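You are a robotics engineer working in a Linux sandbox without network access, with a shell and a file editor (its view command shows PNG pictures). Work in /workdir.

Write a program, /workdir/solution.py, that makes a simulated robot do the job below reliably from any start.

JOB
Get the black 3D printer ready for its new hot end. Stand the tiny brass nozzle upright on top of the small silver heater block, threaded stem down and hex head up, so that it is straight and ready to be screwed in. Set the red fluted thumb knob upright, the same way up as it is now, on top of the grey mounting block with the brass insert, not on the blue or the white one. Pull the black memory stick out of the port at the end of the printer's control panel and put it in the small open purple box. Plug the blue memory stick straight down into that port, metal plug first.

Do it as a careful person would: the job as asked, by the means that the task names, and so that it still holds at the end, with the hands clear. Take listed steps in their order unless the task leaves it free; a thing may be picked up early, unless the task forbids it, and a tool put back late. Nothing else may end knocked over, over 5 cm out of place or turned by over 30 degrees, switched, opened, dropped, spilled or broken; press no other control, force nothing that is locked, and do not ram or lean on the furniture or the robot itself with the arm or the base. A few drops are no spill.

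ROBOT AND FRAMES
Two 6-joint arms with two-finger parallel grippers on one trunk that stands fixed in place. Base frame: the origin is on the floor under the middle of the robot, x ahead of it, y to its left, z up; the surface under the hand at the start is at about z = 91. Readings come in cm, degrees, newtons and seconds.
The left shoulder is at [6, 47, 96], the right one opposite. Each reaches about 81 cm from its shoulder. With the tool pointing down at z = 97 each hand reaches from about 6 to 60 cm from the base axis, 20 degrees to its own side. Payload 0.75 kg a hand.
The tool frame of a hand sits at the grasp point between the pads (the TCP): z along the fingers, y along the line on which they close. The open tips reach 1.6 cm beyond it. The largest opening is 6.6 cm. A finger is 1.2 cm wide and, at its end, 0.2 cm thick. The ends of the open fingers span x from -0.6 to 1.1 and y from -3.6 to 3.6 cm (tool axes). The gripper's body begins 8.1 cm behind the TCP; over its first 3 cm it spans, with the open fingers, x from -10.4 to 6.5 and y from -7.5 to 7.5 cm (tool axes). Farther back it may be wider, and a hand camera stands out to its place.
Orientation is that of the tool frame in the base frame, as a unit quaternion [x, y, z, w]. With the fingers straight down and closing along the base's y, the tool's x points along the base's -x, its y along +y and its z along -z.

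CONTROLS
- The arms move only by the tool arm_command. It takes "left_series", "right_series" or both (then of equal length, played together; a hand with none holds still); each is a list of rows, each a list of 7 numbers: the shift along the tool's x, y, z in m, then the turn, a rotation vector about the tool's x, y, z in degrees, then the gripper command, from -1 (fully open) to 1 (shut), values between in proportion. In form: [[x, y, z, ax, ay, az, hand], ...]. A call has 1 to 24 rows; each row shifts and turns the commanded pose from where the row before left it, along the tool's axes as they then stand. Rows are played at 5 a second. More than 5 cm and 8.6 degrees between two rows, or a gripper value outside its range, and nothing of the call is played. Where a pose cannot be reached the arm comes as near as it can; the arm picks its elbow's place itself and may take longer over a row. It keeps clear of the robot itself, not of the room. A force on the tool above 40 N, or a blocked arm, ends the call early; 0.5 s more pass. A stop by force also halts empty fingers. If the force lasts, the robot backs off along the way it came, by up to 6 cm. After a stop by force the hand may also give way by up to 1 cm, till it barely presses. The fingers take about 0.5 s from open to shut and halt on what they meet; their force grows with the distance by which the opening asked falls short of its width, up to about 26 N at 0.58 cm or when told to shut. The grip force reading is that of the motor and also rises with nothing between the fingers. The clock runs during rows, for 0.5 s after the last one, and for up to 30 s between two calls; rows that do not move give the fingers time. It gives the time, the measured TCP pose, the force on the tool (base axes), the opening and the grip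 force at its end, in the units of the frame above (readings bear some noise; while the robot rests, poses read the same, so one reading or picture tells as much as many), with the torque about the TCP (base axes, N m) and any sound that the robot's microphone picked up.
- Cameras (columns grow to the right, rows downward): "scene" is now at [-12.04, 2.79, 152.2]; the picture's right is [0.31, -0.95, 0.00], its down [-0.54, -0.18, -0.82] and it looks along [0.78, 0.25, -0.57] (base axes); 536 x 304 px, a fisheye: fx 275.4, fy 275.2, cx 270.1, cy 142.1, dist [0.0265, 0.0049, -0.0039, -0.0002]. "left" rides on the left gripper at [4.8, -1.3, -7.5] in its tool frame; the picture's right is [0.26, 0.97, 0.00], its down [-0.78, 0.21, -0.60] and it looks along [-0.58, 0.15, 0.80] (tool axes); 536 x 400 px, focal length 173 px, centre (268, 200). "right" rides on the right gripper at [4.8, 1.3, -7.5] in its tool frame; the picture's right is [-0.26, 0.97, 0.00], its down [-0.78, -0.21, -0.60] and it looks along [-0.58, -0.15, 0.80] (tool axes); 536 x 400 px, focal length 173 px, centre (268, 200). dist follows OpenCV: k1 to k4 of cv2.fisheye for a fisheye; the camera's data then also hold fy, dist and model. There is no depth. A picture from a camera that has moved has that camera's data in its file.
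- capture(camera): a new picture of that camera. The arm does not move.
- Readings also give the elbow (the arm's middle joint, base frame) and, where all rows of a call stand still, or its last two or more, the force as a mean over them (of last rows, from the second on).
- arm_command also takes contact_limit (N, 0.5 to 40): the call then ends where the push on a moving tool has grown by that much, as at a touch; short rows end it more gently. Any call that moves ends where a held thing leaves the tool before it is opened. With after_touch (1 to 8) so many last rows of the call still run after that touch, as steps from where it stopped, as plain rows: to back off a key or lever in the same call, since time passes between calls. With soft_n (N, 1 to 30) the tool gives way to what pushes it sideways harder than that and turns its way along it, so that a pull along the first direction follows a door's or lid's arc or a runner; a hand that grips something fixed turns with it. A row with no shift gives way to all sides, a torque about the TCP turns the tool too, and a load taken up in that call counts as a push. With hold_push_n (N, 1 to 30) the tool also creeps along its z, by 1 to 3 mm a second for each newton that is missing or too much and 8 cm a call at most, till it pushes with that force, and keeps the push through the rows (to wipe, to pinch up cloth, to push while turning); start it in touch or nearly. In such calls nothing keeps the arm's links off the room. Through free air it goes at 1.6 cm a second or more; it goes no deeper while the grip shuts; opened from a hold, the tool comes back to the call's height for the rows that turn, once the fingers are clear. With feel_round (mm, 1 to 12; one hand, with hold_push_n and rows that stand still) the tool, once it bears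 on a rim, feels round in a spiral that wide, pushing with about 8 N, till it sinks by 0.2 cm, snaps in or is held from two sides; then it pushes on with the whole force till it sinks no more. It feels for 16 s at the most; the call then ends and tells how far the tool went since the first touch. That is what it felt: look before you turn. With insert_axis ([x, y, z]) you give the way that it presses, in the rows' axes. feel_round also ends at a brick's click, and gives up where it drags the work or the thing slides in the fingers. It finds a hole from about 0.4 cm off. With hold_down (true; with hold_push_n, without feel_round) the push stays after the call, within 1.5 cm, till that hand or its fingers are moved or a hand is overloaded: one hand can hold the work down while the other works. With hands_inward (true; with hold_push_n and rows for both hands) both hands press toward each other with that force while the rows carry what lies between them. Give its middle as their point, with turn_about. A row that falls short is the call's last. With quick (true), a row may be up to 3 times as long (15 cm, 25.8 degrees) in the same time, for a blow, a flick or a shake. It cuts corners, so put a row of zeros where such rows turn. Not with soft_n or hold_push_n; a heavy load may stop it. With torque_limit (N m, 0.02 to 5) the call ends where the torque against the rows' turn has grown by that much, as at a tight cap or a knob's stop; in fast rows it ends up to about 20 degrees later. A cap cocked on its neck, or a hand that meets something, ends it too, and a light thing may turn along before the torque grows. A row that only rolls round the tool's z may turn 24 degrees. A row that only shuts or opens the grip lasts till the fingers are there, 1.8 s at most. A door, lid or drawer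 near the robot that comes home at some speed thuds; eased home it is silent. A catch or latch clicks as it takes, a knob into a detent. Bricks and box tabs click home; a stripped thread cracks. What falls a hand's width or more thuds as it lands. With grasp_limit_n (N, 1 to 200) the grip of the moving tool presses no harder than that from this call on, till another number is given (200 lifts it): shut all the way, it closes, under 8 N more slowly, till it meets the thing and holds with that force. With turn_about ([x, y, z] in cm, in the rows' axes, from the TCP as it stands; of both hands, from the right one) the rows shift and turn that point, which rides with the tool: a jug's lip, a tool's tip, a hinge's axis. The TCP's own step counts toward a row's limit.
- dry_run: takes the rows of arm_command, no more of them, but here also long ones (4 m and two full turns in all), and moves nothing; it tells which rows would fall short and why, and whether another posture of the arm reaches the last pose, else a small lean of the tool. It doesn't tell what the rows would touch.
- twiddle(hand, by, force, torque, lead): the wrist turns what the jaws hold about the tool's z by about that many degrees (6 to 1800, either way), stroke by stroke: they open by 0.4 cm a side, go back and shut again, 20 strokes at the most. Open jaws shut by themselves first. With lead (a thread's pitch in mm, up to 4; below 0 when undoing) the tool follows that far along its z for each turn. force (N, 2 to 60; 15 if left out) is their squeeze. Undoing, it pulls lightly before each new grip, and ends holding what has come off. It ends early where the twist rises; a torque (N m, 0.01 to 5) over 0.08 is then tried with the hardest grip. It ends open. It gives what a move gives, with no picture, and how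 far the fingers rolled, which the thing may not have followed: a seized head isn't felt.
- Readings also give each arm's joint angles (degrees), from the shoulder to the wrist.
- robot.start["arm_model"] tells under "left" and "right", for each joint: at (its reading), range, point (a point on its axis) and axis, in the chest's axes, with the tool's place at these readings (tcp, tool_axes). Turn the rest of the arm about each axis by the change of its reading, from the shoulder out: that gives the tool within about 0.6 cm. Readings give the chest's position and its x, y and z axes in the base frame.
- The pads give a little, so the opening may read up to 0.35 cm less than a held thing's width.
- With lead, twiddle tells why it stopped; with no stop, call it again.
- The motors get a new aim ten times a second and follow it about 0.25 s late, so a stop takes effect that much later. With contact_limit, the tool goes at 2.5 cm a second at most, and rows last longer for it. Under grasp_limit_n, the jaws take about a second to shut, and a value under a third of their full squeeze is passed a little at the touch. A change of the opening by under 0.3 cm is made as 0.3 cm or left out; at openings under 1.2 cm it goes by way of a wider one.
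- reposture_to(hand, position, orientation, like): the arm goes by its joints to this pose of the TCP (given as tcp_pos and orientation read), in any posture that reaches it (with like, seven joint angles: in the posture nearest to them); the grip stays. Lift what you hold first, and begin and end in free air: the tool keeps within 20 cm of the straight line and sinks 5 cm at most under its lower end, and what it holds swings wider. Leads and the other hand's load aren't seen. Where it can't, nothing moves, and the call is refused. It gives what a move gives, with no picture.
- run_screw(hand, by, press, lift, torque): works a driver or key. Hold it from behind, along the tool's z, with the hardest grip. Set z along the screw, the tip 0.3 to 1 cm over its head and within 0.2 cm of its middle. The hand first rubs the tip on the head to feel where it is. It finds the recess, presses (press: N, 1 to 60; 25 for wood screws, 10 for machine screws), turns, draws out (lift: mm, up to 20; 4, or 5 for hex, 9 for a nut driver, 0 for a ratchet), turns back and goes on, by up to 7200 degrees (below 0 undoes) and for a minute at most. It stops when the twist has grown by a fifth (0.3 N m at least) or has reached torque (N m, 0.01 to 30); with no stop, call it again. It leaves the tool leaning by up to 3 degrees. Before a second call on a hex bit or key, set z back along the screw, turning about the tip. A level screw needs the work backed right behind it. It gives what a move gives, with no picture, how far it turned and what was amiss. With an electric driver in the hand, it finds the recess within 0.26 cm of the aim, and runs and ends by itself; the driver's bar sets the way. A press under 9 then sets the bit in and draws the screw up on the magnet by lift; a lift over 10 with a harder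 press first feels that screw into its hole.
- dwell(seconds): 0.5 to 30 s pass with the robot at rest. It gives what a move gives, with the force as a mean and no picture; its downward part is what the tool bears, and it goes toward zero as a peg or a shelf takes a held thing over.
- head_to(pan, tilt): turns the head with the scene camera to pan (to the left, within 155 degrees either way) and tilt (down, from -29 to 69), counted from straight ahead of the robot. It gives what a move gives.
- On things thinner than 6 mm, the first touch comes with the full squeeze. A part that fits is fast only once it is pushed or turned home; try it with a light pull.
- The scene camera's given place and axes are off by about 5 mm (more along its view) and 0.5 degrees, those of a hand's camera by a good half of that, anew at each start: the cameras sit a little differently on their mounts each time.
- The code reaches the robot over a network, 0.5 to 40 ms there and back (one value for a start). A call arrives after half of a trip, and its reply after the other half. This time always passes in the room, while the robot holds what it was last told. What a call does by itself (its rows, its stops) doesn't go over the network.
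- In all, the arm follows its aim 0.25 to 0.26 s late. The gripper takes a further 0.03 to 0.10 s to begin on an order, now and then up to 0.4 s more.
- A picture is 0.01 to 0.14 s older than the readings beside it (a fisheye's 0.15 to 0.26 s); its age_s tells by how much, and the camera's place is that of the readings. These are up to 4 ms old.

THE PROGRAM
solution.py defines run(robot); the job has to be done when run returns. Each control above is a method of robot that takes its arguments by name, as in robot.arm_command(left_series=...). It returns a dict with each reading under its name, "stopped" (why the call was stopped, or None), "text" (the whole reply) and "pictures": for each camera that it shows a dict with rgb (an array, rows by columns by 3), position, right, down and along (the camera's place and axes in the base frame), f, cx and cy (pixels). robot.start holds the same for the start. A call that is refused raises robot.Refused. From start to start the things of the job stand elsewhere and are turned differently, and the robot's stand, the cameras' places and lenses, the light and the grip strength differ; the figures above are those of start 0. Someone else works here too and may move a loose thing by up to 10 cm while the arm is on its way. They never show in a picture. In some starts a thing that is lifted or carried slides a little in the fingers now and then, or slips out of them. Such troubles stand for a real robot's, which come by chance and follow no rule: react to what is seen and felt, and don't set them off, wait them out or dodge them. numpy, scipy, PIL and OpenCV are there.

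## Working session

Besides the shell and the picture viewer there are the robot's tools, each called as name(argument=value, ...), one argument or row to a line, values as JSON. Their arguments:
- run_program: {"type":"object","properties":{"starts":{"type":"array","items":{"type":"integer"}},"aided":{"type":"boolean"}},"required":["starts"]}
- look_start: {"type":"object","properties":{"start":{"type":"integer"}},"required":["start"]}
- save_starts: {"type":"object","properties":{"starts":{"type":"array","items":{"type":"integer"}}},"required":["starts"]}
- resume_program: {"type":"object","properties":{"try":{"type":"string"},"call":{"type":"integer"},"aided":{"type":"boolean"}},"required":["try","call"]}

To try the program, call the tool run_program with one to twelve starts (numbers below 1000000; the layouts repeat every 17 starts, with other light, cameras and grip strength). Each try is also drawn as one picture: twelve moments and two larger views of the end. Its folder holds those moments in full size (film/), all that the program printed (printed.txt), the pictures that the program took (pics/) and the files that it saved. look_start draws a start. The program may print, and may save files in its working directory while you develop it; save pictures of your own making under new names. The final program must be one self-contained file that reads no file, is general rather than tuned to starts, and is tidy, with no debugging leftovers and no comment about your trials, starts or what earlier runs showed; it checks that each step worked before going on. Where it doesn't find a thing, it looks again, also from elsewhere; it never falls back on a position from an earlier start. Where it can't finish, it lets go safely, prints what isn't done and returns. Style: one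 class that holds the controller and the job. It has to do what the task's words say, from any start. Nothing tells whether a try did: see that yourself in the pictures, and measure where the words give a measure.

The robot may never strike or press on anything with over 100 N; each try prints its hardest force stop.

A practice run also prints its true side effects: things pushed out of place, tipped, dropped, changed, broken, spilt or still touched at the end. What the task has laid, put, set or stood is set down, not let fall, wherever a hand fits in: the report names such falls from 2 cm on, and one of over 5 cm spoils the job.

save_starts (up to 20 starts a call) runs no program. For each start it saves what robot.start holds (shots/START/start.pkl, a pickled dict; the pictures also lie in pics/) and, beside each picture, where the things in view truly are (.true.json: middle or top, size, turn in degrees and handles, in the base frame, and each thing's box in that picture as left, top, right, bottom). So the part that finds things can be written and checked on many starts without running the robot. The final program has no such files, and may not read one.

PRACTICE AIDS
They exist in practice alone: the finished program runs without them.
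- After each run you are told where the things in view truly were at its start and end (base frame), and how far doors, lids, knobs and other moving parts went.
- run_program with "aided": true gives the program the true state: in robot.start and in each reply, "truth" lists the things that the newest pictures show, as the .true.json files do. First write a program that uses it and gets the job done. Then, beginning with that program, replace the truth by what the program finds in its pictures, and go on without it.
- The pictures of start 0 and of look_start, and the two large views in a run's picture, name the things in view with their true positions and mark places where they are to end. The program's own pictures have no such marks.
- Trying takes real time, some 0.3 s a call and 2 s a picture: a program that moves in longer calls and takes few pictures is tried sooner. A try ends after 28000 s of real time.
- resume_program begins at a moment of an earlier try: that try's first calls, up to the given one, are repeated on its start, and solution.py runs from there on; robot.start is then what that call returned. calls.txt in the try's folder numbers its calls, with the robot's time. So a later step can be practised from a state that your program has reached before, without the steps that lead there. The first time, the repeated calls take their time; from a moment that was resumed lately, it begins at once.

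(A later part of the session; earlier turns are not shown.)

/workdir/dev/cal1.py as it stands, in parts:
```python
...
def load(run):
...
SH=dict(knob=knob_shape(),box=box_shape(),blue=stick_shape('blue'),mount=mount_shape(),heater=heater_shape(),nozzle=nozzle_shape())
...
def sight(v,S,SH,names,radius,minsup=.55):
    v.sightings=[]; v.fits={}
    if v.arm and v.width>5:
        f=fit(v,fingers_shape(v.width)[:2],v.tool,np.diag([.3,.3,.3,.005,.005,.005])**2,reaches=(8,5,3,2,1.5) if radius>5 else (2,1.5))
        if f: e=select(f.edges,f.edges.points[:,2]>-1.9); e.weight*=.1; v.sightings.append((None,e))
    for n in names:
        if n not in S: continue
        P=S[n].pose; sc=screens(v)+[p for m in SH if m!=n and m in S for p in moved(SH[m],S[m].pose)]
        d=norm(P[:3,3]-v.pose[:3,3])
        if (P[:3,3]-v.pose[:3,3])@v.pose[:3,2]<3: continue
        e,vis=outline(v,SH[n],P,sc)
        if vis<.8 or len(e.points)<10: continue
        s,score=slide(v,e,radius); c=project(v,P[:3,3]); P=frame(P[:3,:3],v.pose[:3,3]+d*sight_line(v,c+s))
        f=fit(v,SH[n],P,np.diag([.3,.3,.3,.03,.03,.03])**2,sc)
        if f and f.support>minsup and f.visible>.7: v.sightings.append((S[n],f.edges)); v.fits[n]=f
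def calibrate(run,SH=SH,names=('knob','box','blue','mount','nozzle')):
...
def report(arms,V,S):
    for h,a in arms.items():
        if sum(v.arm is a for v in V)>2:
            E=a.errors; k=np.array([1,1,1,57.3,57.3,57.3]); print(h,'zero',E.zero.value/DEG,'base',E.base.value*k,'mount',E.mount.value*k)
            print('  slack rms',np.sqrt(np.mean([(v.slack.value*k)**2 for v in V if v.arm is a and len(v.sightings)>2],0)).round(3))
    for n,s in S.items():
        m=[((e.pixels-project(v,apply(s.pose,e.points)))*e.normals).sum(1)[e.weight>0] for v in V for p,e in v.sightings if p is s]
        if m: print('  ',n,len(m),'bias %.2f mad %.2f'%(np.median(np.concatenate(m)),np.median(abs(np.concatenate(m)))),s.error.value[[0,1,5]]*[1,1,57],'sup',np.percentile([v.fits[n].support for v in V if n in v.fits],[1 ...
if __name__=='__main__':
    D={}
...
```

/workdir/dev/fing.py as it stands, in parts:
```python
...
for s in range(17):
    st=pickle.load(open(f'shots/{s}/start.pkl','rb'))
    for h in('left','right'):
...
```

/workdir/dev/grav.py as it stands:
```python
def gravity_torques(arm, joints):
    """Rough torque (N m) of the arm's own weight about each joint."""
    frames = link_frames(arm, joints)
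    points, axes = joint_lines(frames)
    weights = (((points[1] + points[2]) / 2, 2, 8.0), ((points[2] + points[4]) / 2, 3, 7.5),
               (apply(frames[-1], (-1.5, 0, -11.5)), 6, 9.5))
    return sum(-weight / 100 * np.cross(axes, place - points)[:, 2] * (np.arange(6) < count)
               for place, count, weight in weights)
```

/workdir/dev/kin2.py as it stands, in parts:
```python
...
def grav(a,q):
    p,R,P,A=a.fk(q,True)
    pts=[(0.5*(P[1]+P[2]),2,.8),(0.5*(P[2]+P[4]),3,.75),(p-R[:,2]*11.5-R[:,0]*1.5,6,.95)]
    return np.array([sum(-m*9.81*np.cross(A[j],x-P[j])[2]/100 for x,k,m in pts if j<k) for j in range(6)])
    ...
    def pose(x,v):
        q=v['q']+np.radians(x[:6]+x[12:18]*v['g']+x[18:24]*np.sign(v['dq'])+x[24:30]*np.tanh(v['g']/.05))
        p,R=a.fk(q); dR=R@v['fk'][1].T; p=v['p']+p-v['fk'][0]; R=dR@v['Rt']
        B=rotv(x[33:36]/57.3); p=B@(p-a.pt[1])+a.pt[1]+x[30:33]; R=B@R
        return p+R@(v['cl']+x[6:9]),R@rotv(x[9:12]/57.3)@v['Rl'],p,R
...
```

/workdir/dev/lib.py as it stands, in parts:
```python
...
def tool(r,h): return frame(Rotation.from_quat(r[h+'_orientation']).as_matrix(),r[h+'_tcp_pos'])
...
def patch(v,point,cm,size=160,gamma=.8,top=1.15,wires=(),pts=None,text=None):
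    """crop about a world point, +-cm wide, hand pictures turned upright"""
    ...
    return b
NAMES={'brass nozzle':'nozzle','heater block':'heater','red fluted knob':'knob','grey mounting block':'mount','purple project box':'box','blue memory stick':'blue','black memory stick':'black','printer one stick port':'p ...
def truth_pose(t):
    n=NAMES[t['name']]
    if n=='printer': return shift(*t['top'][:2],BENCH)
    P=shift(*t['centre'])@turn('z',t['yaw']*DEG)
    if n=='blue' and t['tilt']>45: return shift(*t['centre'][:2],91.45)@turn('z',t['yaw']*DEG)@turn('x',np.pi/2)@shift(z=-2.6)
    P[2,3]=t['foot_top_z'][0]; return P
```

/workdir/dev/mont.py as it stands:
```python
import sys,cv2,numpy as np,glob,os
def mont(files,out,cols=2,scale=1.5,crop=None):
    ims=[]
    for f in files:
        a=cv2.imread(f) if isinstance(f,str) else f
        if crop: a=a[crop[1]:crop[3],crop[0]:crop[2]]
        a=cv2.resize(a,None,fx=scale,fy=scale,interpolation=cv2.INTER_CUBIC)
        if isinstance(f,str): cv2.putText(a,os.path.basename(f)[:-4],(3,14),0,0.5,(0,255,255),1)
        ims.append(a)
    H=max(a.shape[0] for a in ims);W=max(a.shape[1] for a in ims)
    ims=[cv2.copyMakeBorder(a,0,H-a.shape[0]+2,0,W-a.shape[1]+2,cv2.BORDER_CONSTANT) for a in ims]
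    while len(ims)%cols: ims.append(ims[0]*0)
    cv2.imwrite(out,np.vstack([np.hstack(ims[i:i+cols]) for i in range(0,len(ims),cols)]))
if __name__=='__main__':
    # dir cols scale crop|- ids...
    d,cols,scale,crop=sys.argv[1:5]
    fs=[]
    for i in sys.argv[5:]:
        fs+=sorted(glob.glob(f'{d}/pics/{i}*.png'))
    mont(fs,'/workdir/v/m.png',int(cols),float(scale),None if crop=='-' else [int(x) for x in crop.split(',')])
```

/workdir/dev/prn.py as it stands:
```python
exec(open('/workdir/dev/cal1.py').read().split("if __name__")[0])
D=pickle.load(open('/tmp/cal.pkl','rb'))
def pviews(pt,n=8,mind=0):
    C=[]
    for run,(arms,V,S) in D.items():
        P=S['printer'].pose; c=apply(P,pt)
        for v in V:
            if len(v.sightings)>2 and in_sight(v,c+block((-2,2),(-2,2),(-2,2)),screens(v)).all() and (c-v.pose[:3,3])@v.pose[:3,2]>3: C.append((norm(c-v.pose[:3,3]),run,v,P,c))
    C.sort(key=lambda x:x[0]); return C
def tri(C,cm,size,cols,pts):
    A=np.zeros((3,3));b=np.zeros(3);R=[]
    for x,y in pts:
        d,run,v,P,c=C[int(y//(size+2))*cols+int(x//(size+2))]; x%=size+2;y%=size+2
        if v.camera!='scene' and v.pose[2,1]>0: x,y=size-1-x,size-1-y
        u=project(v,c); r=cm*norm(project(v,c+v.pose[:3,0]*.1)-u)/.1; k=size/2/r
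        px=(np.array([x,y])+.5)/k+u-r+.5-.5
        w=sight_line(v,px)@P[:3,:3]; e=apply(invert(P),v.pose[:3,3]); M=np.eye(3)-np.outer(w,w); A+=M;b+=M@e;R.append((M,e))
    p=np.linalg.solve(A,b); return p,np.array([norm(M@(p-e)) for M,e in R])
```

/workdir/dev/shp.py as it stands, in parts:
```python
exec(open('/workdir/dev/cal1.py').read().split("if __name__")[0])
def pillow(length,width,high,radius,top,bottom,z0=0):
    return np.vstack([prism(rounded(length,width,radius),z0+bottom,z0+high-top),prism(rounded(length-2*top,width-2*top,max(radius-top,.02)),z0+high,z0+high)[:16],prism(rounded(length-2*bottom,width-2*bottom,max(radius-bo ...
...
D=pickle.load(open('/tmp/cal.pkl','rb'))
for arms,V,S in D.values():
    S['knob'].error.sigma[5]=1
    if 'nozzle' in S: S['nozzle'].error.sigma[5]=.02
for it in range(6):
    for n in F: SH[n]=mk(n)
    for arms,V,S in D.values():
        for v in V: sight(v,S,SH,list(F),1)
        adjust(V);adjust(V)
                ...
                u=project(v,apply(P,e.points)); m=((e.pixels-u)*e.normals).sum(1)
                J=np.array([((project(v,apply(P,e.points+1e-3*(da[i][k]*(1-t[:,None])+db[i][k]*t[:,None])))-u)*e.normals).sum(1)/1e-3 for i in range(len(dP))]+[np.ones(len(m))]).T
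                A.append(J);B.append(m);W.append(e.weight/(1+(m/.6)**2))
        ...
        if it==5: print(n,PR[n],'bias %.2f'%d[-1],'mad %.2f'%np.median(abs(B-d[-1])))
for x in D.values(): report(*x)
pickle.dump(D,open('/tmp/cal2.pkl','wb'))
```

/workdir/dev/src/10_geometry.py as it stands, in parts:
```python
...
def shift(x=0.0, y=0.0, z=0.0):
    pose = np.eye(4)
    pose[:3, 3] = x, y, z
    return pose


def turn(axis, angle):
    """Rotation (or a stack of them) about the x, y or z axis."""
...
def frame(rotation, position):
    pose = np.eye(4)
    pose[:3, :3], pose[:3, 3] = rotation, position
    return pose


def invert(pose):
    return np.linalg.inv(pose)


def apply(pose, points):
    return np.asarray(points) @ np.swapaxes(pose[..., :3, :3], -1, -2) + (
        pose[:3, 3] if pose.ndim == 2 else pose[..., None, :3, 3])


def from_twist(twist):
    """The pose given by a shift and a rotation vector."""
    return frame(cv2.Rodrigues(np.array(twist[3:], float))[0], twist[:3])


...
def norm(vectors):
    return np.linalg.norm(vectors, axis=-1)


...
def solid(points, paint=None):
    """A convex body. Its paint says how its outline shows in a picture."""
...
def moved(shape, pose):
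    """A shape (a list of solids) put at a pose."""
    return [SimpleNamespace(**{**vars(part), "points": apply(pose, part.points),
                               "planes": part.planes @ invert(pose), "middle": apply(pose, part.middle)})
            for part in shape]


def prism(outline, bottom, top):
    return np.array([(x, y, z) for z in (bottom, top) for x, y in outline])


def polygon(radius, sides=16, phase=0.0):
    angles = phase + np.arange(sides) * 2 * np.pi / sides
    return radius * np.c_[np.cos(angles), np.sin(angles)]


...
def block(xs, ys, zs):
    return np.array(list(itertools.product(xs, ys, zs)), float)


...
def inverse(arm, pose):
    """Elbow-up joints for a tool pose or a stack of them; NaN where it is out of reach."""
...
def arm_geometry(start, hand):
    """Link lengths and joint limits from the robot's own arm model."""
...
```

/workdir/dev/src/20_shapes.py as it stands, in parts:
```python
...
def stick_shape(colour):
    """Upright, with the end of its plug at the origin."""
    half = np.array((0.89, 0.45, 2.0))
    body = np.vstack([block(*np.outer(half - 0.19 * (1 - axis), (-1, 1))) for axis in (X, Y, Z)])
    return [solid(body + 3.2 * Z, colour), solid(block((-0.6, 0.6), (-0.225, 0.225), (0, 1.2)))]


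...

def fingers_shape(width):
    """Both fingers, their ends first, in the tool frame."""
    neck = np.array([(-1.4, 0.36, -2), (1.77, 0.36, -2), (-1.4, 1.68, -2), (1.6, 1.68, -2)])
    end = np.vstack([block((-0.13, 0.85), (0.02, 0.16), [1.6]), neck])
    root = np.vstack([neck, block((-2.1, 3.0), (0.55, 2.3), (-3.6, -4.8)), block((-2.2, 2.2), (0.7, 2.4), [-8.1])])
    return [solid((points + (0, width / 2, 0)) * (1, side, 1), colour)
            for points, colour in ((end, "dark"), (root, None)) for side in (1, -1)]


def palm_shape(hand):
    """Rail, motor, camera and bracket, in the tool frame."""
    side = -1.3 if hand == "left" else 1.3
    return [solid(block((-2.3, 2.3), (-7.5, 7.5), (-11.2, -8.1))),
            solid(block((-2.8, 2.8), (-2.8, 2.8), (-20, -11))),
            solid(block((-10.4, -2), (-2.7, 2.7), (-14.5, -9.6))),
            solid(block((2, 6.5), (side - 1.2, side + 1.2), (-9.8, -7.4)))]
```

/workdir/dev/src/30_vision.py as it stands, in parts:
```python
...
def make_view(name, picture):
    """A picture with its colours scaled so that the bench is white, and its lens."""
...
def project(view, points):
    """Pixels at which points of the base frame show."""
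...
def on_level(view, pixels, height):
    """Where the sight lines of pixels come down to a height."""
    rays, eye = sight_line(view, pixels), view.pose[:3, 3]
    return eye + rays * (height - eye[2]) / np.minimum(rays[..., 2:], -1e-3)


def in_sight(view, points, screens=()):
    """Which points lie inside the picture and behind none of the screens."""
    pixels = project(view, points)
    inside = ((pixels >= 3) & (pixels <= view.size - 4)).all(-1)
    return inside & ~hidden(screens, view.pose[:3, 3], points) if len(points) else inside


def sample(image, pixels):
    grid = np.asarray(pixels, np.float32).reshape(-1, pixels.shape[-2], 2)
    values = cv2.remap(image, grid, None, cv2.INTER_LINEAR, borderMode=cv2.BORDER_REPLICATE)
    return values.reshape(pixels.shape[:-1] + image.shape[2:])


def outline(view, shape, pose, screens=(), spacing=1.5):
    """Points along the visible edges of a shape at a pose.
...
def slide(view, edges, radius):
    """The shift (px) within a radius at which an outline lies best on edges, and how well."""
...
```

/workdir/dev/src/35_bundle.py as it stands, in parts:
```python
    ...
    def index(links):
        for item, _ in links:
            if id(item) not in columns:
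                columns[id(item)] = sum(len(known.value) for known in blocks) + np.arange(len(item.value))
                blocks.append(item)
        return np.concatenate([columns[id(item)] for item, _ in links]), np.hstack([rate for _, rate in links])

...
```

View /workdir/v/m.png

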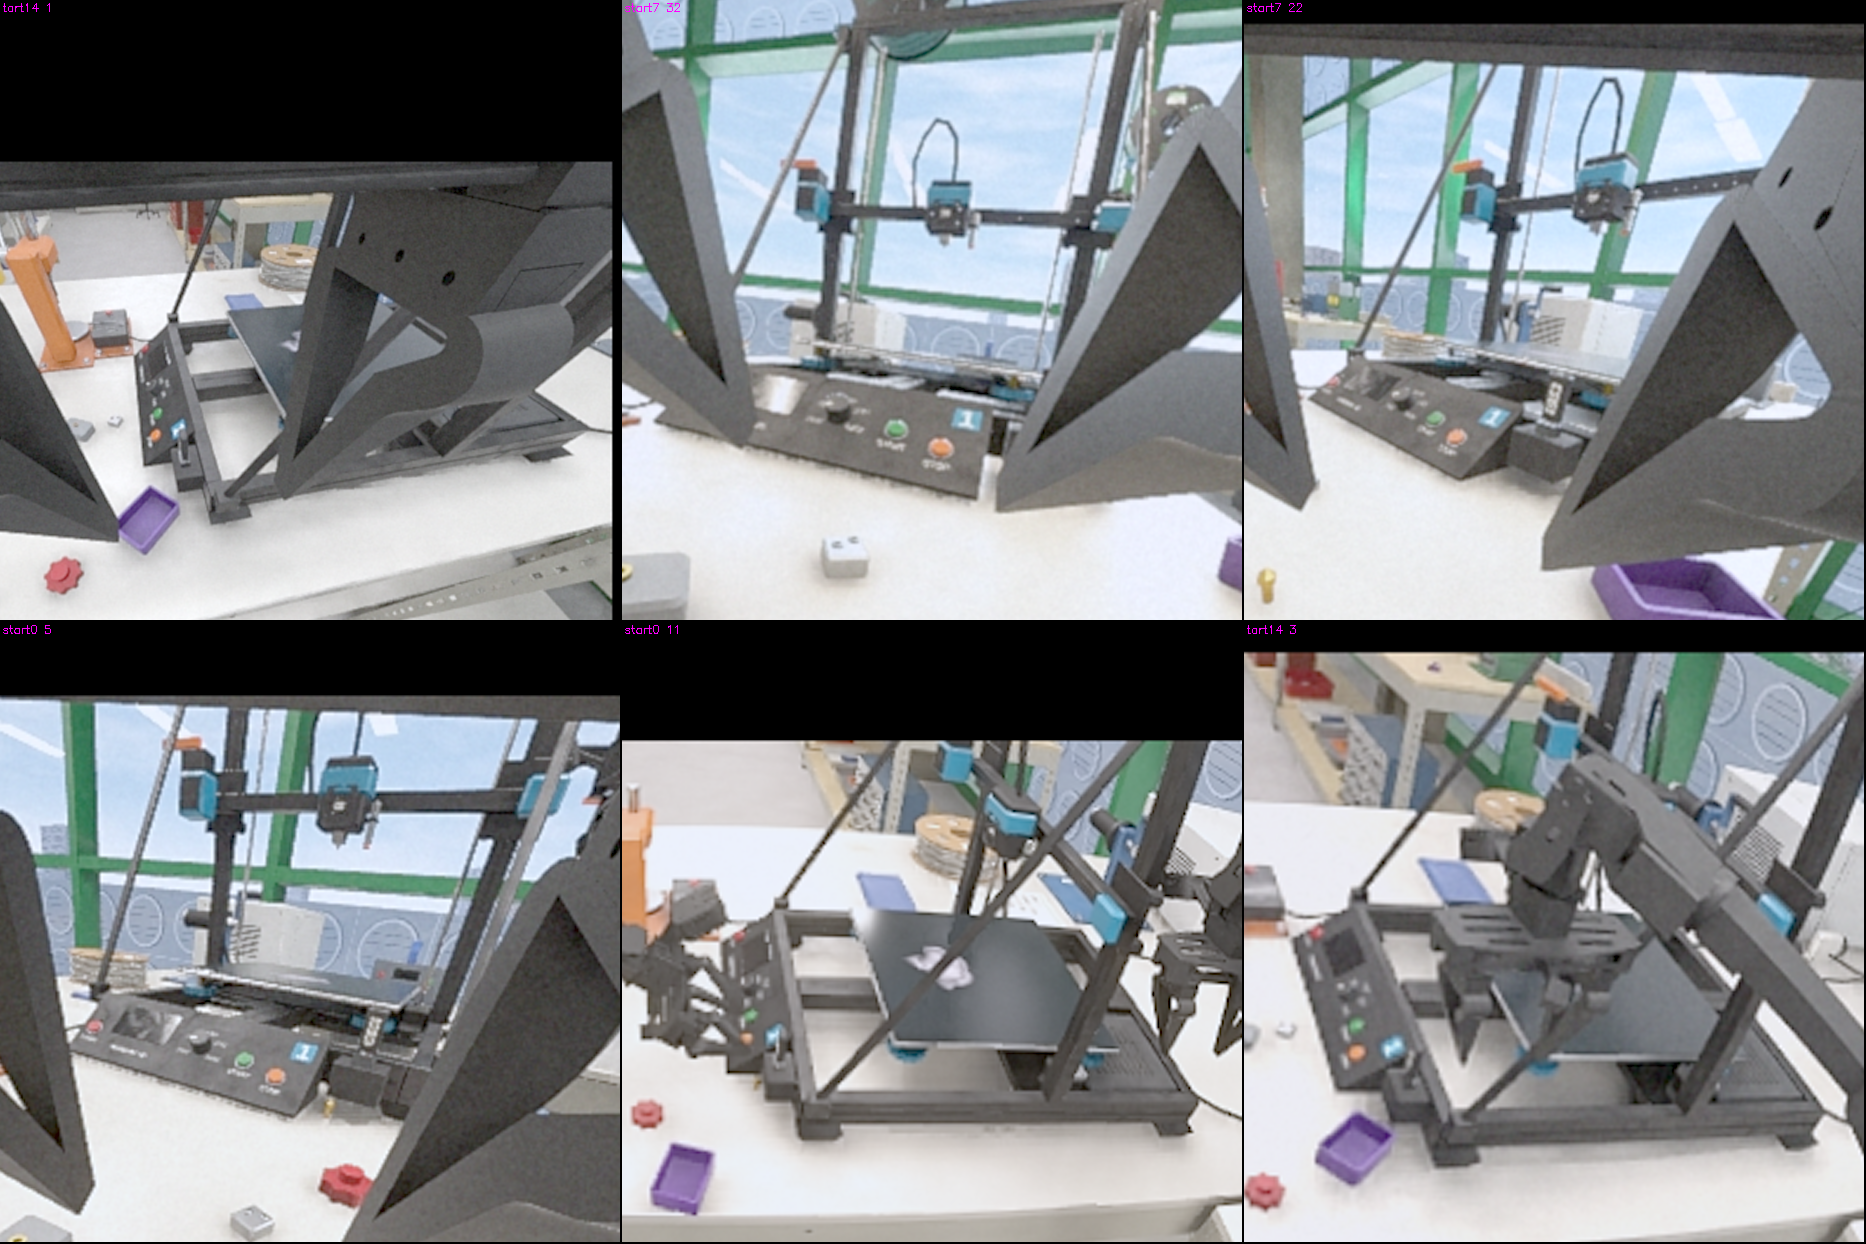

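```bash
cd /workdir; cat > /tmp/a.py <<'E'
exec(open('/workdir/dev/prn.py').read())
C=pickle.load(open('/tmp/sel.pkl','rb'))
for n,p in dict(
 strut_base=[(229,494),(824,1095),(1464,1117)],
 far_strut_base=[(174,316),(1357,350),(103,986),(783,900),(1358,892)],
 far_strut_top=[(845,35),(1495,66)][:1]+[(845,36)],
 up_base=[(440,452),(1056,1098),(1686,1110)],
 foot=[(212,521),(800,1139),(1436,1165)],
 foot_back=[(571,456),(1192,1134),(1818,1147)],
 power=[(145,349),(1333,382),(94,1027),(739,936),(1316,931)],
 start=[(157,413),(896,429),(1436,419),(243,1060),(751,1016),(1356,1026)],
 panel_far_low=[(135,372),(657,421),(1310,395),(72,1056),(1293,943)],
 motor=[(1120,215),(545,795),(1108,918),(1776,914)],
 bed=[(891,1046),(1523,1058)],
 head=[(948,205),(1605,185),(348,790),(1012,818)],
 ).items():
    try: x,r=tri(C,42,620,3,p); print(n,x,r)
    except Exception as e: print(n,e)
E
python3 /tmp/a.py
```

```text
strut_base [-6.74 -3.97  7.31] [0.21 0.32 0.19]
far_strut_base [36.53 -3.74  6.94] [0.19 0.05 0.24 0.22 0.47]
far_strut_top [ 4.38 35.18 10.78] [0. 0.]
up_base [ -4.69 -34.     5.16] [0.44 0.25 0.38]
foot [-6.93 -2.41  0.75] [0.31 0.17 0.24]
foot_back [ -7.51 -57.55   1.3 ] [0.1  0.13 0.22]
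power [31.86  3.04  3.22] [0.15 0.02 0.02 0.08 0.22]
start [11.5   2.47  3.69] [0.1  0.01 0.13 0.09 0.07 0.02]
panel_far_low [32.39  6.14  0.37] [2.16 0.77 1.04 0.36 0.72]
motor [ -7.39 -28.81  32.05] [0.43 0.38 0.21 0.64]
bed [  1.42 -13.43   7.7 ] [0.1 0.1]
head [ 15.05 -27.36  32.04] [0.21 0.05 0.19 0.05]
```

```bash
cd /workdir; python3 - <<'E'
p='dev/src/20_shapes.py'
s=open(p).read()
b=s.index('def fingers_shape')
s=s[:b]+'''def printer_shape():
    """With the bench under its port at the origin, and the panel running along x."""
    panel = [(x, y, z) for x in (3.9, 34.1) for y, z in ((5.9, 0.4), (-1.5, 6.75), (-1.5, 2.0))]
    parts = [block((-0.95, 0.95), (-0.6, 0.6), (5.5, 6.3)), block((-2.5, 2.5), (-1.5, 1.4), (2, 5.5)), panel,
             block((-6, 36), (-57, -1.5), (2, 6)), block((-0.5, 30.5), (-44, -12.5), (6, 10)),
             block((-10, 40), (-38, -24), (28, 37)), block((-7, 37), (-38, -32), (60, 64))]
    for x in (-6.8, 36.8):
        parts += [block((x - 1, x + 1), (-5.2, -2.4), (4, 7.5)), block((x - 0.6, x + 0.6), (-6.6, -1.8), (0, 2)),
                  np.vstack([block((x - 0.6, x + 0.6), (y - 0.7, y + 0.7), [z]) for y, z in ((-3.9, 7), (-34, 61))]),
                  block((0.9 * x + 0.2, 0.9 * x + 2.8), (-37, -32), (6, 62))]
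    return [solid(points) for points in parts]


'''+s[b:]
open(p,'w').write(s)
E
cat > /tmp/a.py <<'E'
exec(open('/workdir/dev/prn.py').read())
C=pickle.load(open('/tmp/sel.pkl','rb')); sh=printer_shape()
C2=pviews((0,0,4.))
mont([patch(v,c,42,500,gamma=.55,wires=[(sh,P)]) for d,run,v,P,c in [C[i] for i in(1,3,4,5)]]+[patch(v,c,9,500,gamma=.45,wires=[(sh[:4]+sh[7:10]+stick_shape('dark')[:0],P),(stick_shape('dark'),P@shift(z=5.5),(0,0,255))]) for d,run,v,P,c in [C2[i] for i in(0,3,5,8)]],'v/m.png',4,1)
E
python3 /tmp/a.py
```

```text
(no output)
```

View /workdir/v/m.png

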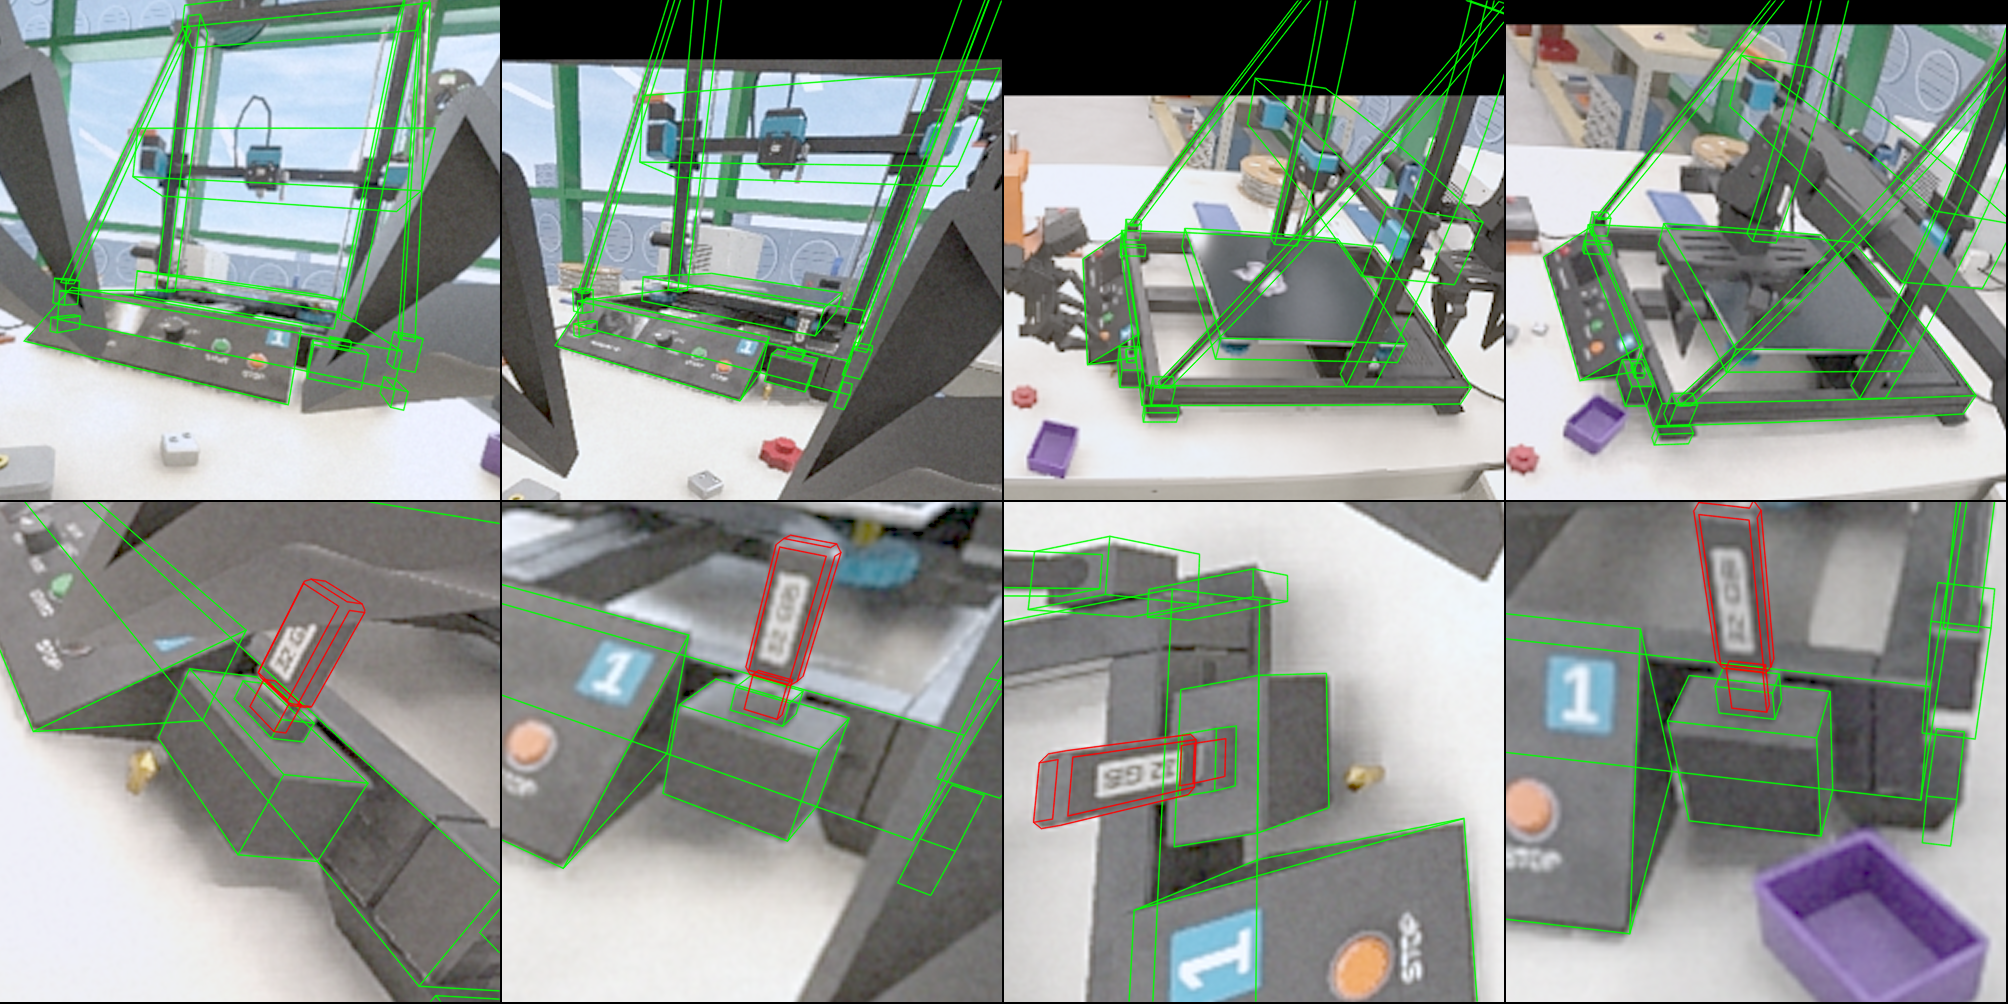

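```bash
cd /workdir; python3 - <<'E'
p='dev/src/20_shapes.py'
s=open(p).read()
s=s.replace("(-1.5, 6.75), (-1.5, 2.0))","(-1.5, 6.75), (-1.5, 0.4))").replace("block((x - 0.6, x + 0.6), (-6.6, -1.8), (0, 2))","block((0.9 * x - 0.9, 0.9 * x + 3.9), (-6.6, -1.8), (0, 2))").replace("(-34, 61))","(-34, 59.5))")
open(p,'w').write(s)
s=open('dev/shp.py').read()
a=s.index("def pillow"); b=s.index("PR={")
s=s[:a]+'''def marks(p):
    T=lambda x,y,z: shift(x,y,z)@turn('x',-40*DEG)
    return [(apply(T(*p[0:3]),block((-p[3],p[3]),(-p[4],p[4]),(-.01,0))),'cyan'),
            (apply(T(*p[5:8]),prism(polygon(p[8]),-p[9],0)),'orange'),
            (apply(T(*p[10:13]),prism(polygon(p[13]),-p[9],0)),'green'),
            (apply(T(*p[14:17]),prism(polygon(p[17]),-p[9],0)),'red'),
            (block((-p[18],p[18]),(.44,.455),(p[19],p[20])),'light')]
F=dict(printer=(marks,[6,-.1,5.3,1.15,1.15, 7.5,3.3,3.15,.8,.2, 11.5,2.47,3.7,.75, 31.9,3.04,3.2,.75, .5,7.3,9.7]))
PRN=printer_shape()
_s=screens
def screens(v): return _s(v)+(moved(palm_shape(v.camera)[:1],v.tool) if v.arm else [])
'''+s[b:]
s=s.replace("sight(v,S,SH,list(F),1)","sight(v,S,SH,['knob','box','blue','mount','nozzle','printer'],1,.4)").replace("    S['knob'].error.sigma[5]=1\n","    S['printer'].error.sigma[:]=[.03,.03,.001,1e-4,1e-4,1e-4]\n").replace("range(6)","range(8)").replace("it==5","it==7").replace("for x in D.values(): report(*x)","for x in D.values(): report(*x)")
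s=s.replace("cal2.pkl","cal3.pkl").replace("+[np.ones(len(m))]).T","+[np.zeros(len(m))]).T")
open('dev/shp2.py','w').write(s)
E
sed -i 's/if vis<.8 or/if vis<(.4 if n=="printer" else .8) or/; s/f.visible>.7/f.visible>(.4 if n=="printer" else .7)/' dev/cal1.py
python3 dev/shp2.py | grep -v "knob\|box\|blue\|  mount\|nozzle"
```

```text
printer [ 6.   -0.1   5.25  1.13  1.12  7.49  3.4   3.27  0.78  0.27 11.49  2.61  3.9   0.75 31.88  3.09  3.45  0.89  0.43  7.39  9.85] bias 0.00 mad 0.17
left zero [-0.19  0.5  -0.01  0.86 -1.29 -3.23] base [-0.48 -0.15  0.08  0.08 -0.42 -0.02] mount [ 0.1  -0.04 -0.31  0.51  0.07 -0.13]
  slack rms [0.01 0.01 0.01 0.02 0.02 0.02]
   printer 19 bias 0.02 mad 0.16 [0.   0.01 0.  ] sup [0.87 0.94]
left zero [ 0.17  0.29  0.33 -0.69 -2.23  2.49] base [-0.5   0.07  0.11 -0.09 -0.32  0.02] mount [ 0.07 -0.01 -0.4  -0.19 -0.16  0.28]
  slack rms [0.01 0.01 0.01 0.02 0.02 0.01]
   printer 20 bias 0.04 mad 0.18 [-0.    0.02  0.  ] sup [0.82 0.91]
right zero [ 0.04  0.31 -0.21 -0.19  0.01 -3.22] base [-0.1  -0.03 -0.17  0.06 -0.18  0.  ] mount [-0.12 -0.01 -0.48 -0.01 -0.05  0.32]
  slack rms [0.01 0.01 0.01 0.02 0.02 0.02]
   printer 8 bias 0.05 mad 0.18 [0.01 0.02 0.  ] sup [0.75 0.88]
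left zero [-0.1   0.18 -0.11  0.76 -1.09 -3.2 ] base [-0.45 -0.18  0.02  0.31 -0.21 -0.01] mount [ 0.08 -0.1  -0.35  0.33  0.03 -0.14]
  slack rms [0.01 0.01 0.01 0.02 0.02 0.01]
   printer 6 bias -0.01 mad 0.19 [0.02 0.   0.  ] sup [0.79 0.93]
```

```bash
cd /workdir; python3 - <<'E'
p='dev/src/20_shapes.py'
s=open(p).read()
b=s.index('def fingers_shape')
s=s[:b]+'''def marks_shape():
    """The number plate and the buttons on the printer's panel."""
    marks = (((6, -0.1, 5.25), block((-1.13, 1.13), (-1.13, 1.13), (-0.01, 0)), "cyan"),
             ((7.5, 3.4, 3.27), prism(polygon(0.78), -0.27, 0), "orange"),
             ((11.5, 2.61, 3.9), prism(polygon(0.75), -0.27, 0), "green"),
             ((31.9, 3.09, 3.45), prism(polygon(0.89), -0.27, 0), "red"))
    return [solid(apply(shift(*place) @ turn("x", -40 * DEG), points), colour) for place, points, colour in marks]


'''+s[b:]
open(p,'w').write(s)
E
cat > /tmp/a.py <<'E'
exec(open('/workdir/dev/cal1.py').read().split("if __name__")[0])
D=pickle.load(open('/tmp/cal3.pkl','rb'))
ims=[]
for run,(arms,V,S) in D.items():
    P=S['heater'].pose; c=apply(P,(0,0,.5)); C=[]
    for v in V:
        if v.arm and in_sight(v,c+block((-1.5,1.5),(-1.5,1.5),(0,1)),screens(v)).all() and (c-v.pose[:3,3])@v.pose[:3,2]>3: C.append((norm(c-v.pose[:3,3]),v))
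    C.sort(key=lambda x:x[0])
    if len(C)>12: ims+=[patch(v,c,2.6,130,gamma=1,text=f'{d:.0f}') for d,v in [C[i] for i in np.linspace(0,len(C)-1,13).astype(int)]]
for s in range(17):
    st=pickle.load(open(f'shots/{s}/start.pkl','rb'))
    for cam in('left','right','scene'):
        d=json.load(open(glob.glob(f'shots/{s}/pics/*{cam}*.true.json')[0]))
        for t in (d if isinstance(d,list) else d.get('things',d)):
            if t['name']=='heater block' and 'box' in t:
                v=make_view(cam,st['pictures'][cam]); v.pose=v.read; b=np.array(t['box']); u=(b[:2]+b[2:])/2
                c=on_level(v,u,91.5); ims.append(patch(v,c,2.6 if cam!='scene' else 4,130,gamma=1,text=f'{s}{cam[0]} {norm(c-v.pose[:3,3]):.0f}'))
mont(ims,'v/m.png',13,1)
E
python3 /tmp/a.py
```

```text
(no output)
```

View /workdir/v/m.png

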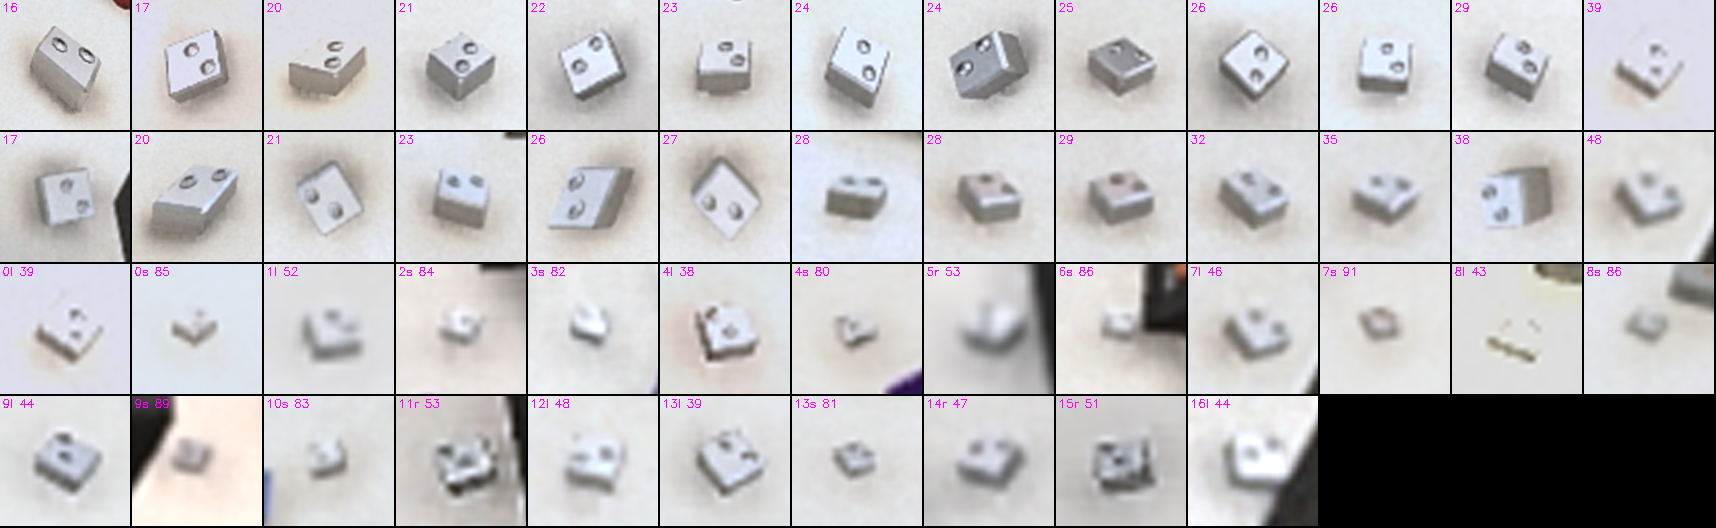

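```bash
cd /workdir; cat > /tmp/a.py <<'E'
exec(open('/workdir/dev/cal1.py').read().split("if __name__")[0])
D=pickle.load(open('/tmp/cal3.pkl','rb'))
ims=[]
g=np.arange(-1.5,1.5,.01)+.005; G=np.stack(np.meshgrid(g,-g),-1)
for z in(.9,1.,1.1):
  for run in('004_start0','004_start7'):
    arms,V,S=D[run]; P=S['heater'].pose; c=apply(P,(0,0,.5)); A=[]
    for v in V:
        if v.arm and len(v.sightings)>2 and in_sight(v,c+block((-1.5,1.5),(-1.5,1.5),(0,1)),screens(v)).all() and (c-v.pose[:3,3])@v.pose[:3,2]>3 and norm(c-v.pose[:3,3])<27:
            A.append(sample(v.image,project(v,apply(P,np.dstack([G,G[...,0]*0+z])))))
    b=(np.clip((np.mean(A,0)-.55)/.5,0,1)*255).astype(np.uint8)[:,:,::-1].copy()
    for k in range(0,301,50): cv2.line(b,(k,0),(k,8),(0,0,255));cv2.line(b,(0,k),(8,k),(0,0,255)); b[50::50,50::50]=(0,0,255)
    ims.append(b)
mont(ims,'v/m.png',6,1)
# colour stats from all start pictures
from collections import defaultdict
St=defaultdict(list)
SH['printer']=marks_shape()
for s in range(17):
    st=pickle.load(open(f'shots/{s}/start.pkl','rb'))
    for cam in('left','right','scene'):
        d=json.load(open(glob.glob(f'shots/{s}/pics/*{cam}*.true.json')[0])); v=make_view(cam,st['pictures'][cam]); v.pose=v.read; hsv=cv2.cvtColor(v.image,cv2.COLOR_RGB2HSV)
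        sc=moved(fingers_shape(6.6),tool(st,cam)) if cam!='scene' else []
        for t in (d if isinstance(d,list) else d.get('things',d)):
            n=NAMES.get(t['name'])
            if n in SH and ('box' in t or n=='printer'):
                P=truth_pose(t); e,vis=outline(v,SH[n],P,sc)
                if vis<.9 or len(e.points)<6: continue
                sh,score=slide(v,e,14 if cam!='scene' else 5)
                if score<.35: continue
                for p in SH[n]:
                    if p.paint:
                        q=apply(P,p.points.mean(0)+.4*(p.points-p.points.mean(0))); c=sample(v.image,(project(v,q)+sh)[None])
                        St[n,p.paint,cam=='scene'].append(cv2.cvtColor(np.median(c,1)[None],cv2.COLOR_RGB2HSV)[0,0])
for k,a in sorted(St.items()):
    a=np.array(a); a[:,0]=(a[:,0]+40)%360-40; print(k,len(a),*[np.percentile(a[:,i],[0,10,50,90,100]) for i in range(3)])
E
python3 /tmp/a.py
```

```text
('blue', 'blue', False) 12 [218.42 221.23 222.98 223.52 223.67] [0.47 0.53 0.59 0.65 0.66] [0.92 0.93 0.95 0.98 1.  ]
('blue', 'blue', True) 17 [221.12 221.62 222.87 223.5  225.02] [0.46 0.53 0.59 0.62 0.62] [0.83 0.84 0.87 0.9  0.92]
('box', 'purple', False) 9 [257.48 258.21 260.28 264.31 267.42] [0.41 0.43 0.47 0.52 0.55] [0.47 0.47 0.5  0.59 0.63]
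('box', 'purple', True) 17 [256.07 258.94 262.32 266.71 267.8 ] [0.41 0.43 0.49 0.56 0.57] [0.42 0.44 0.5  0.57 0.61]
('heater', 'faint', False) 12 [ 42.92 217.3  222.48 234.23 243.52] [0.04 0.05 0.07 0.1  0.11] [0.77 0.83 0.94 1.06 1.16]
('heater', 'faint', True) 10 [-18.37 -15.86 222.78 240.32 268.85] [0.01 0.02 0.04 0.05 0.07] [0.79 0.79 0.86 0.98 1.11]
('knob', 'red', False) 36 [-4.4  -3.81 -3.11 -0.8   1.64] [0.49 0.59 0.65 0.68 0.72] [0.72 0.74 0.82 0.96 1.  ]
('knob', 'red', True) 48 [-4.63 -4.09 -2.88 -0.04  1.18] [0.49 0.53 0.62 0.67 0.72] [0.7  0.72 0.8  0.88 0.93]
('mount', 'dark', False) 12 [-31.7   61.24 221.91 269.93 310.5 ] [0.01 0.04 0.07 0.1  0.12] [0.68 0.68 0.72 0.78 0.93]
('mount', 'dark', True) 13 [-19.22   0.01 218.69 224.43 232.01] [0.01 0.02 0.06 0.07 0.08] [0.64 0.68 0.71 0.75 0.76]
('nozzle', 'brass', False) 8 [36.1  37.6  39.62 43.71 45.49] [0.42 0.43 0.51 0.57 0.57] [0.61 0.61 0.73 0.89 0.91]
('printer', 'cyan', False) 8 [202.79 203.56 207.66 209.99 212.27] [0.25 0.25 0.34 0.45 0.49] [0.65 0.68 0.79 0.92 1.03]
('printer', 'cyan', True) 12 [201.11 201.62 202.24 205.7  206.06] [0.27 0.34 0.39 0.4  0.46] [0.63 0.74 0.88 0.95 0.96]
('printer', 'green', False) 8 [128.86 130.49 131.91 132.9  133.7 ] [0.45 0.46 0.49 0.53 0.54] [0.56 0.56 0.59 0.61 0.62]
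('printer', 'green', True) 12 [ 44.25 125.9  131.28 133.8  191.89] [0.03 0.12 0.42 0.45 0.45] [0.15 0.27 0.55 0.62 0.66]
('printer', 'orange', False) 8 [18.78 19.05 19.47 20.89 21.32] [0.63 0.65 0.7  0.73 0.75] [0.89 0.9  0.92 0.94 0.95]
('printer', 'orange', True) 12 [18.26 18.62 19.83 22.07 22.52] [0.52 0.58 0.63 0.66 0.67] [0.63 0.78 0.87 0.92 0.93]
('printer', 'red', False) 8 [-17.47  -9.48  -2.86  -0.69   0.3 ] [0.1  0.15 0.45 0.56 0.6 ] [0.47 0.55 0.65 0.79 0.84]
('printer', 'red', True) 12 [-4.65 -4.05 -0.8   1.53  2.31] [0.44 0.47 0.52 0.55 0.56] [0.52 0.56 0.6  0.65 0.65]
```

View /workdir/v/m.png

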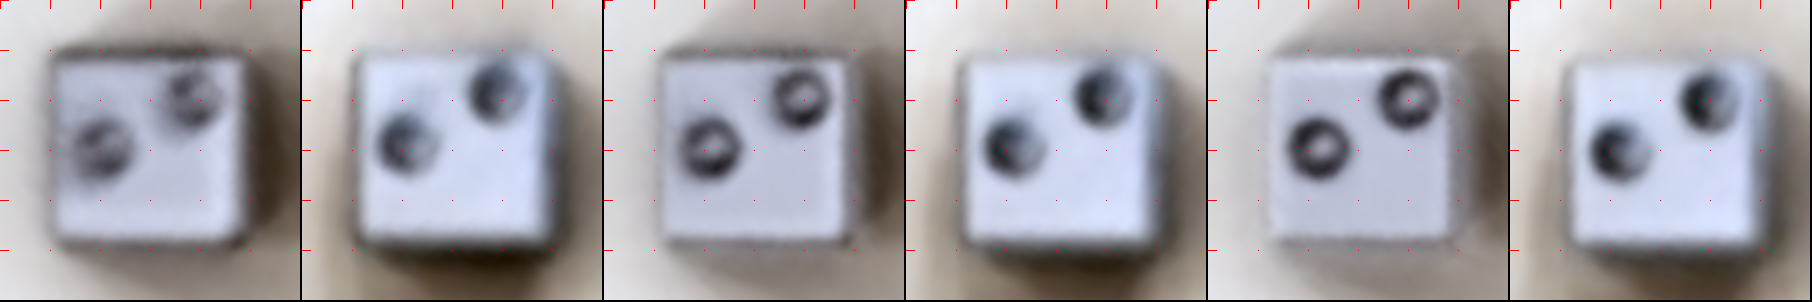

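```bash
cd /workdir; cat > /tmp/a.py <<'E'
exec(open('/workdir/dev/lib.py').read()); exec(open('/workdir/dev/grav.py').read())
for run,h in(('004_start0','left'),('004_start7','left'),('004_start14','right')):
    st,log=pickle.load(open(f'runs/{run}/log.pkl','rb')); arm=arm_geometry(st,h); R=[]; prev=None
    for e in log:
        if e[0]=='arm_command' and h+'_series' in e[1] and not e[2]['stopped']:
            p,Rm=e[3][h]; c=inverse(arm,frame(Rm,p)); q=inverse(arm,tool(e[2],h))
            rows=e[1][h+'_series']; mv=[r for r in rows if any(r[:6])]
            if not mv or len(rows)==24: continue
            r=mv[-1]; B=frame(Rm,p)@invert(from_twist(np.r_[np.array(r[:3])*100,np.array(r[3:6])*DEG])); d=c-inverse(arm,B)
            if 'reach' in e[2]['text'] or np.isnan(c+q).any(): continue
            R.append((q-c,d*min(3,len(mv)),gravity_torques(arm,q),np.r_[e[2][h+'_force'],norm(p[:2]-arm.shoulder[:2]),0,0]))
    L,Dn,G,F=[np.array(x) for x in zip(*R)]; print(run,len(L))
    for j in range(6):
        o=''
        for s in(-1,1):
            k=(Dn[:,j]*s>(3 if j==1 else 1)*DEG)&(abs(L).max(1)<5*DEG)
            if k.sum()>3:
                A=np.c_[np.ones(k.sum()),G[k,j]-G[:,j].mean()]; b=np.linalg.lstsq(A,L[k,j]/DEG,rcond=1e-3)[0]
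                o+=f' | dir{s:+d} n={k.sum():2d} lag {b[0]:.2f} slope {b[1]:.2f} sd {np.std(L[k,j]/DEG-A@b):.2f}'+(f' Fz {np.percentile(F[k,2],[0,50,100])} tq {np.percentile(F[k,2]*F[k,3]/100,[0,50,100])}' if j==1 else '')
        print('  ',j,'g %.1f'%G[:,j].mean(),o)
E
python3 /tmp/a.py
```

```text
004_start0 50
   0 g 0.0  | dir-1 n=13 lag 2.02 slope 0.00 sd 0.54 | dir+1 n=17 lag 1.79 slope 0.00 sd 0.38
   1 g 6.8  | dir-1 n= 9 lag -0.87 slope 0.14 sd 0.52 Fz [0.  1.5 5.3] tq [0.   0.73 2.32] | dir+1 n=14 lag -2.48 slope 0.26 sd 0.49 Fz [-9.9 -5.5  6.2] tq [-4.76 -2.72  3.63]
   2 g 4.2  | dir-1 n=15 lag 3.87 slope -0.95 sd 0.69 | dir+1 n=14 lag 2.87 slope -1.07 sd 0.83
   3 g -0.0  | dir-1 n=18 lag -0.57 slope -2.96 sd 0.63 | dir+1 n=12 lag -1.19 slope -2.07 sd 0.57
   4 g 0.2  | dir-1 n= 7 lag -1.07 slope 3.96 sd 0.82 | dir+1 n=22 lag -1.59 slope 0.57 sd 0.95
   5 g 0.0  | dir-1 n=13 lag 1.09 slope -469.10 sd 0.91 | dir+1 n=19 lag 2.03 slope -23.94 sd 0.98
004_start7 50
   0 g 0.0  | dir-1 n=12 lag 2.09 slope 0.00 sd 0.56 | dir+1 n=15 lag 1.73 slope 0.00 sd 0.33
   1 g 6.7  | dir-1 n= 9 lag -1.27 slope 0.12 sd 0.49 Fz [-0.7  2.4  5.1] tq [-0.3   0.83  2.33] | dir+1 n=11 lag -2.70 slope 0.15 sd 0.54 Fz [-10.9  -7.4   6.5] tq [-5.24 -3.31  3.81]
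   2 g 4.2  | dir-1 n=12 lag 4.09 slope 1.39 sd 0.65 | dir+1 n=14 lag 3.00 slope -1.43 sd 0.74
   3 g -0.0  | dir-1 n=14 lag -0.62 slope -3.61 sd 0.50 | dir+1 n=13 lag -1.31 slope -1.69 sd 0.80
   4 g 0.2  | dir-1 n= 7 lag -1.21 slope 3.25 sd 0.73 | dir+1 n=19 lag -1.46 slope -0.85 sd 0.97
   5 g 0.0  | dir-1 n=13 lag 1.99 slope -0.00 sd 1.30 | dir+1 n=16 lag 2.05 slope -29.52 sd 0.94
004_start14 51
   0 g 0.0  | dir-1 n=21 lag 0.23 slope 0.00 sd 0.14 | dir+1 n=23 lag -0.05 slope 0.00 sd 0.17
   1 g 8.0  | dir-1 n= 9 lag 1.74 slope 0.14 sd 0.36 Fz [0.  4.6 5.9] tq [0.   2.41 2.96] | dir+1 n=27 lag -0.55 slope 0.05 sd 0.42 Fz [-20.8  -8.    6.8] tq [-8.9  -4.59  4.16]
   2 g 4.2  | dir-1 n=29 lag 0.87 slope -0.42 sd 0.90 | dir+1 n=16 lag -0.10 slope -0.77 sd 0.54
   3 g -0.1  | dir-1 n=19 lag -0.36 slope -0.16 sd 0.28 | dir+1 n=25 lag -0.58 slope 0.24 sd 0.28
   4 g 0.3  | dir-1 n= 7 lag 0.10 slope 1.79 sd 0.28 | dir+1 n=38 lag -0.36 slope 0.89 sd 0.48
   5 g 0.0  | dir-1 n=25 lag 0.43 slope 26.75 sd 0.32 | dir+1 n=24 lag 0.14 slope -4.49 sd 0.37
```

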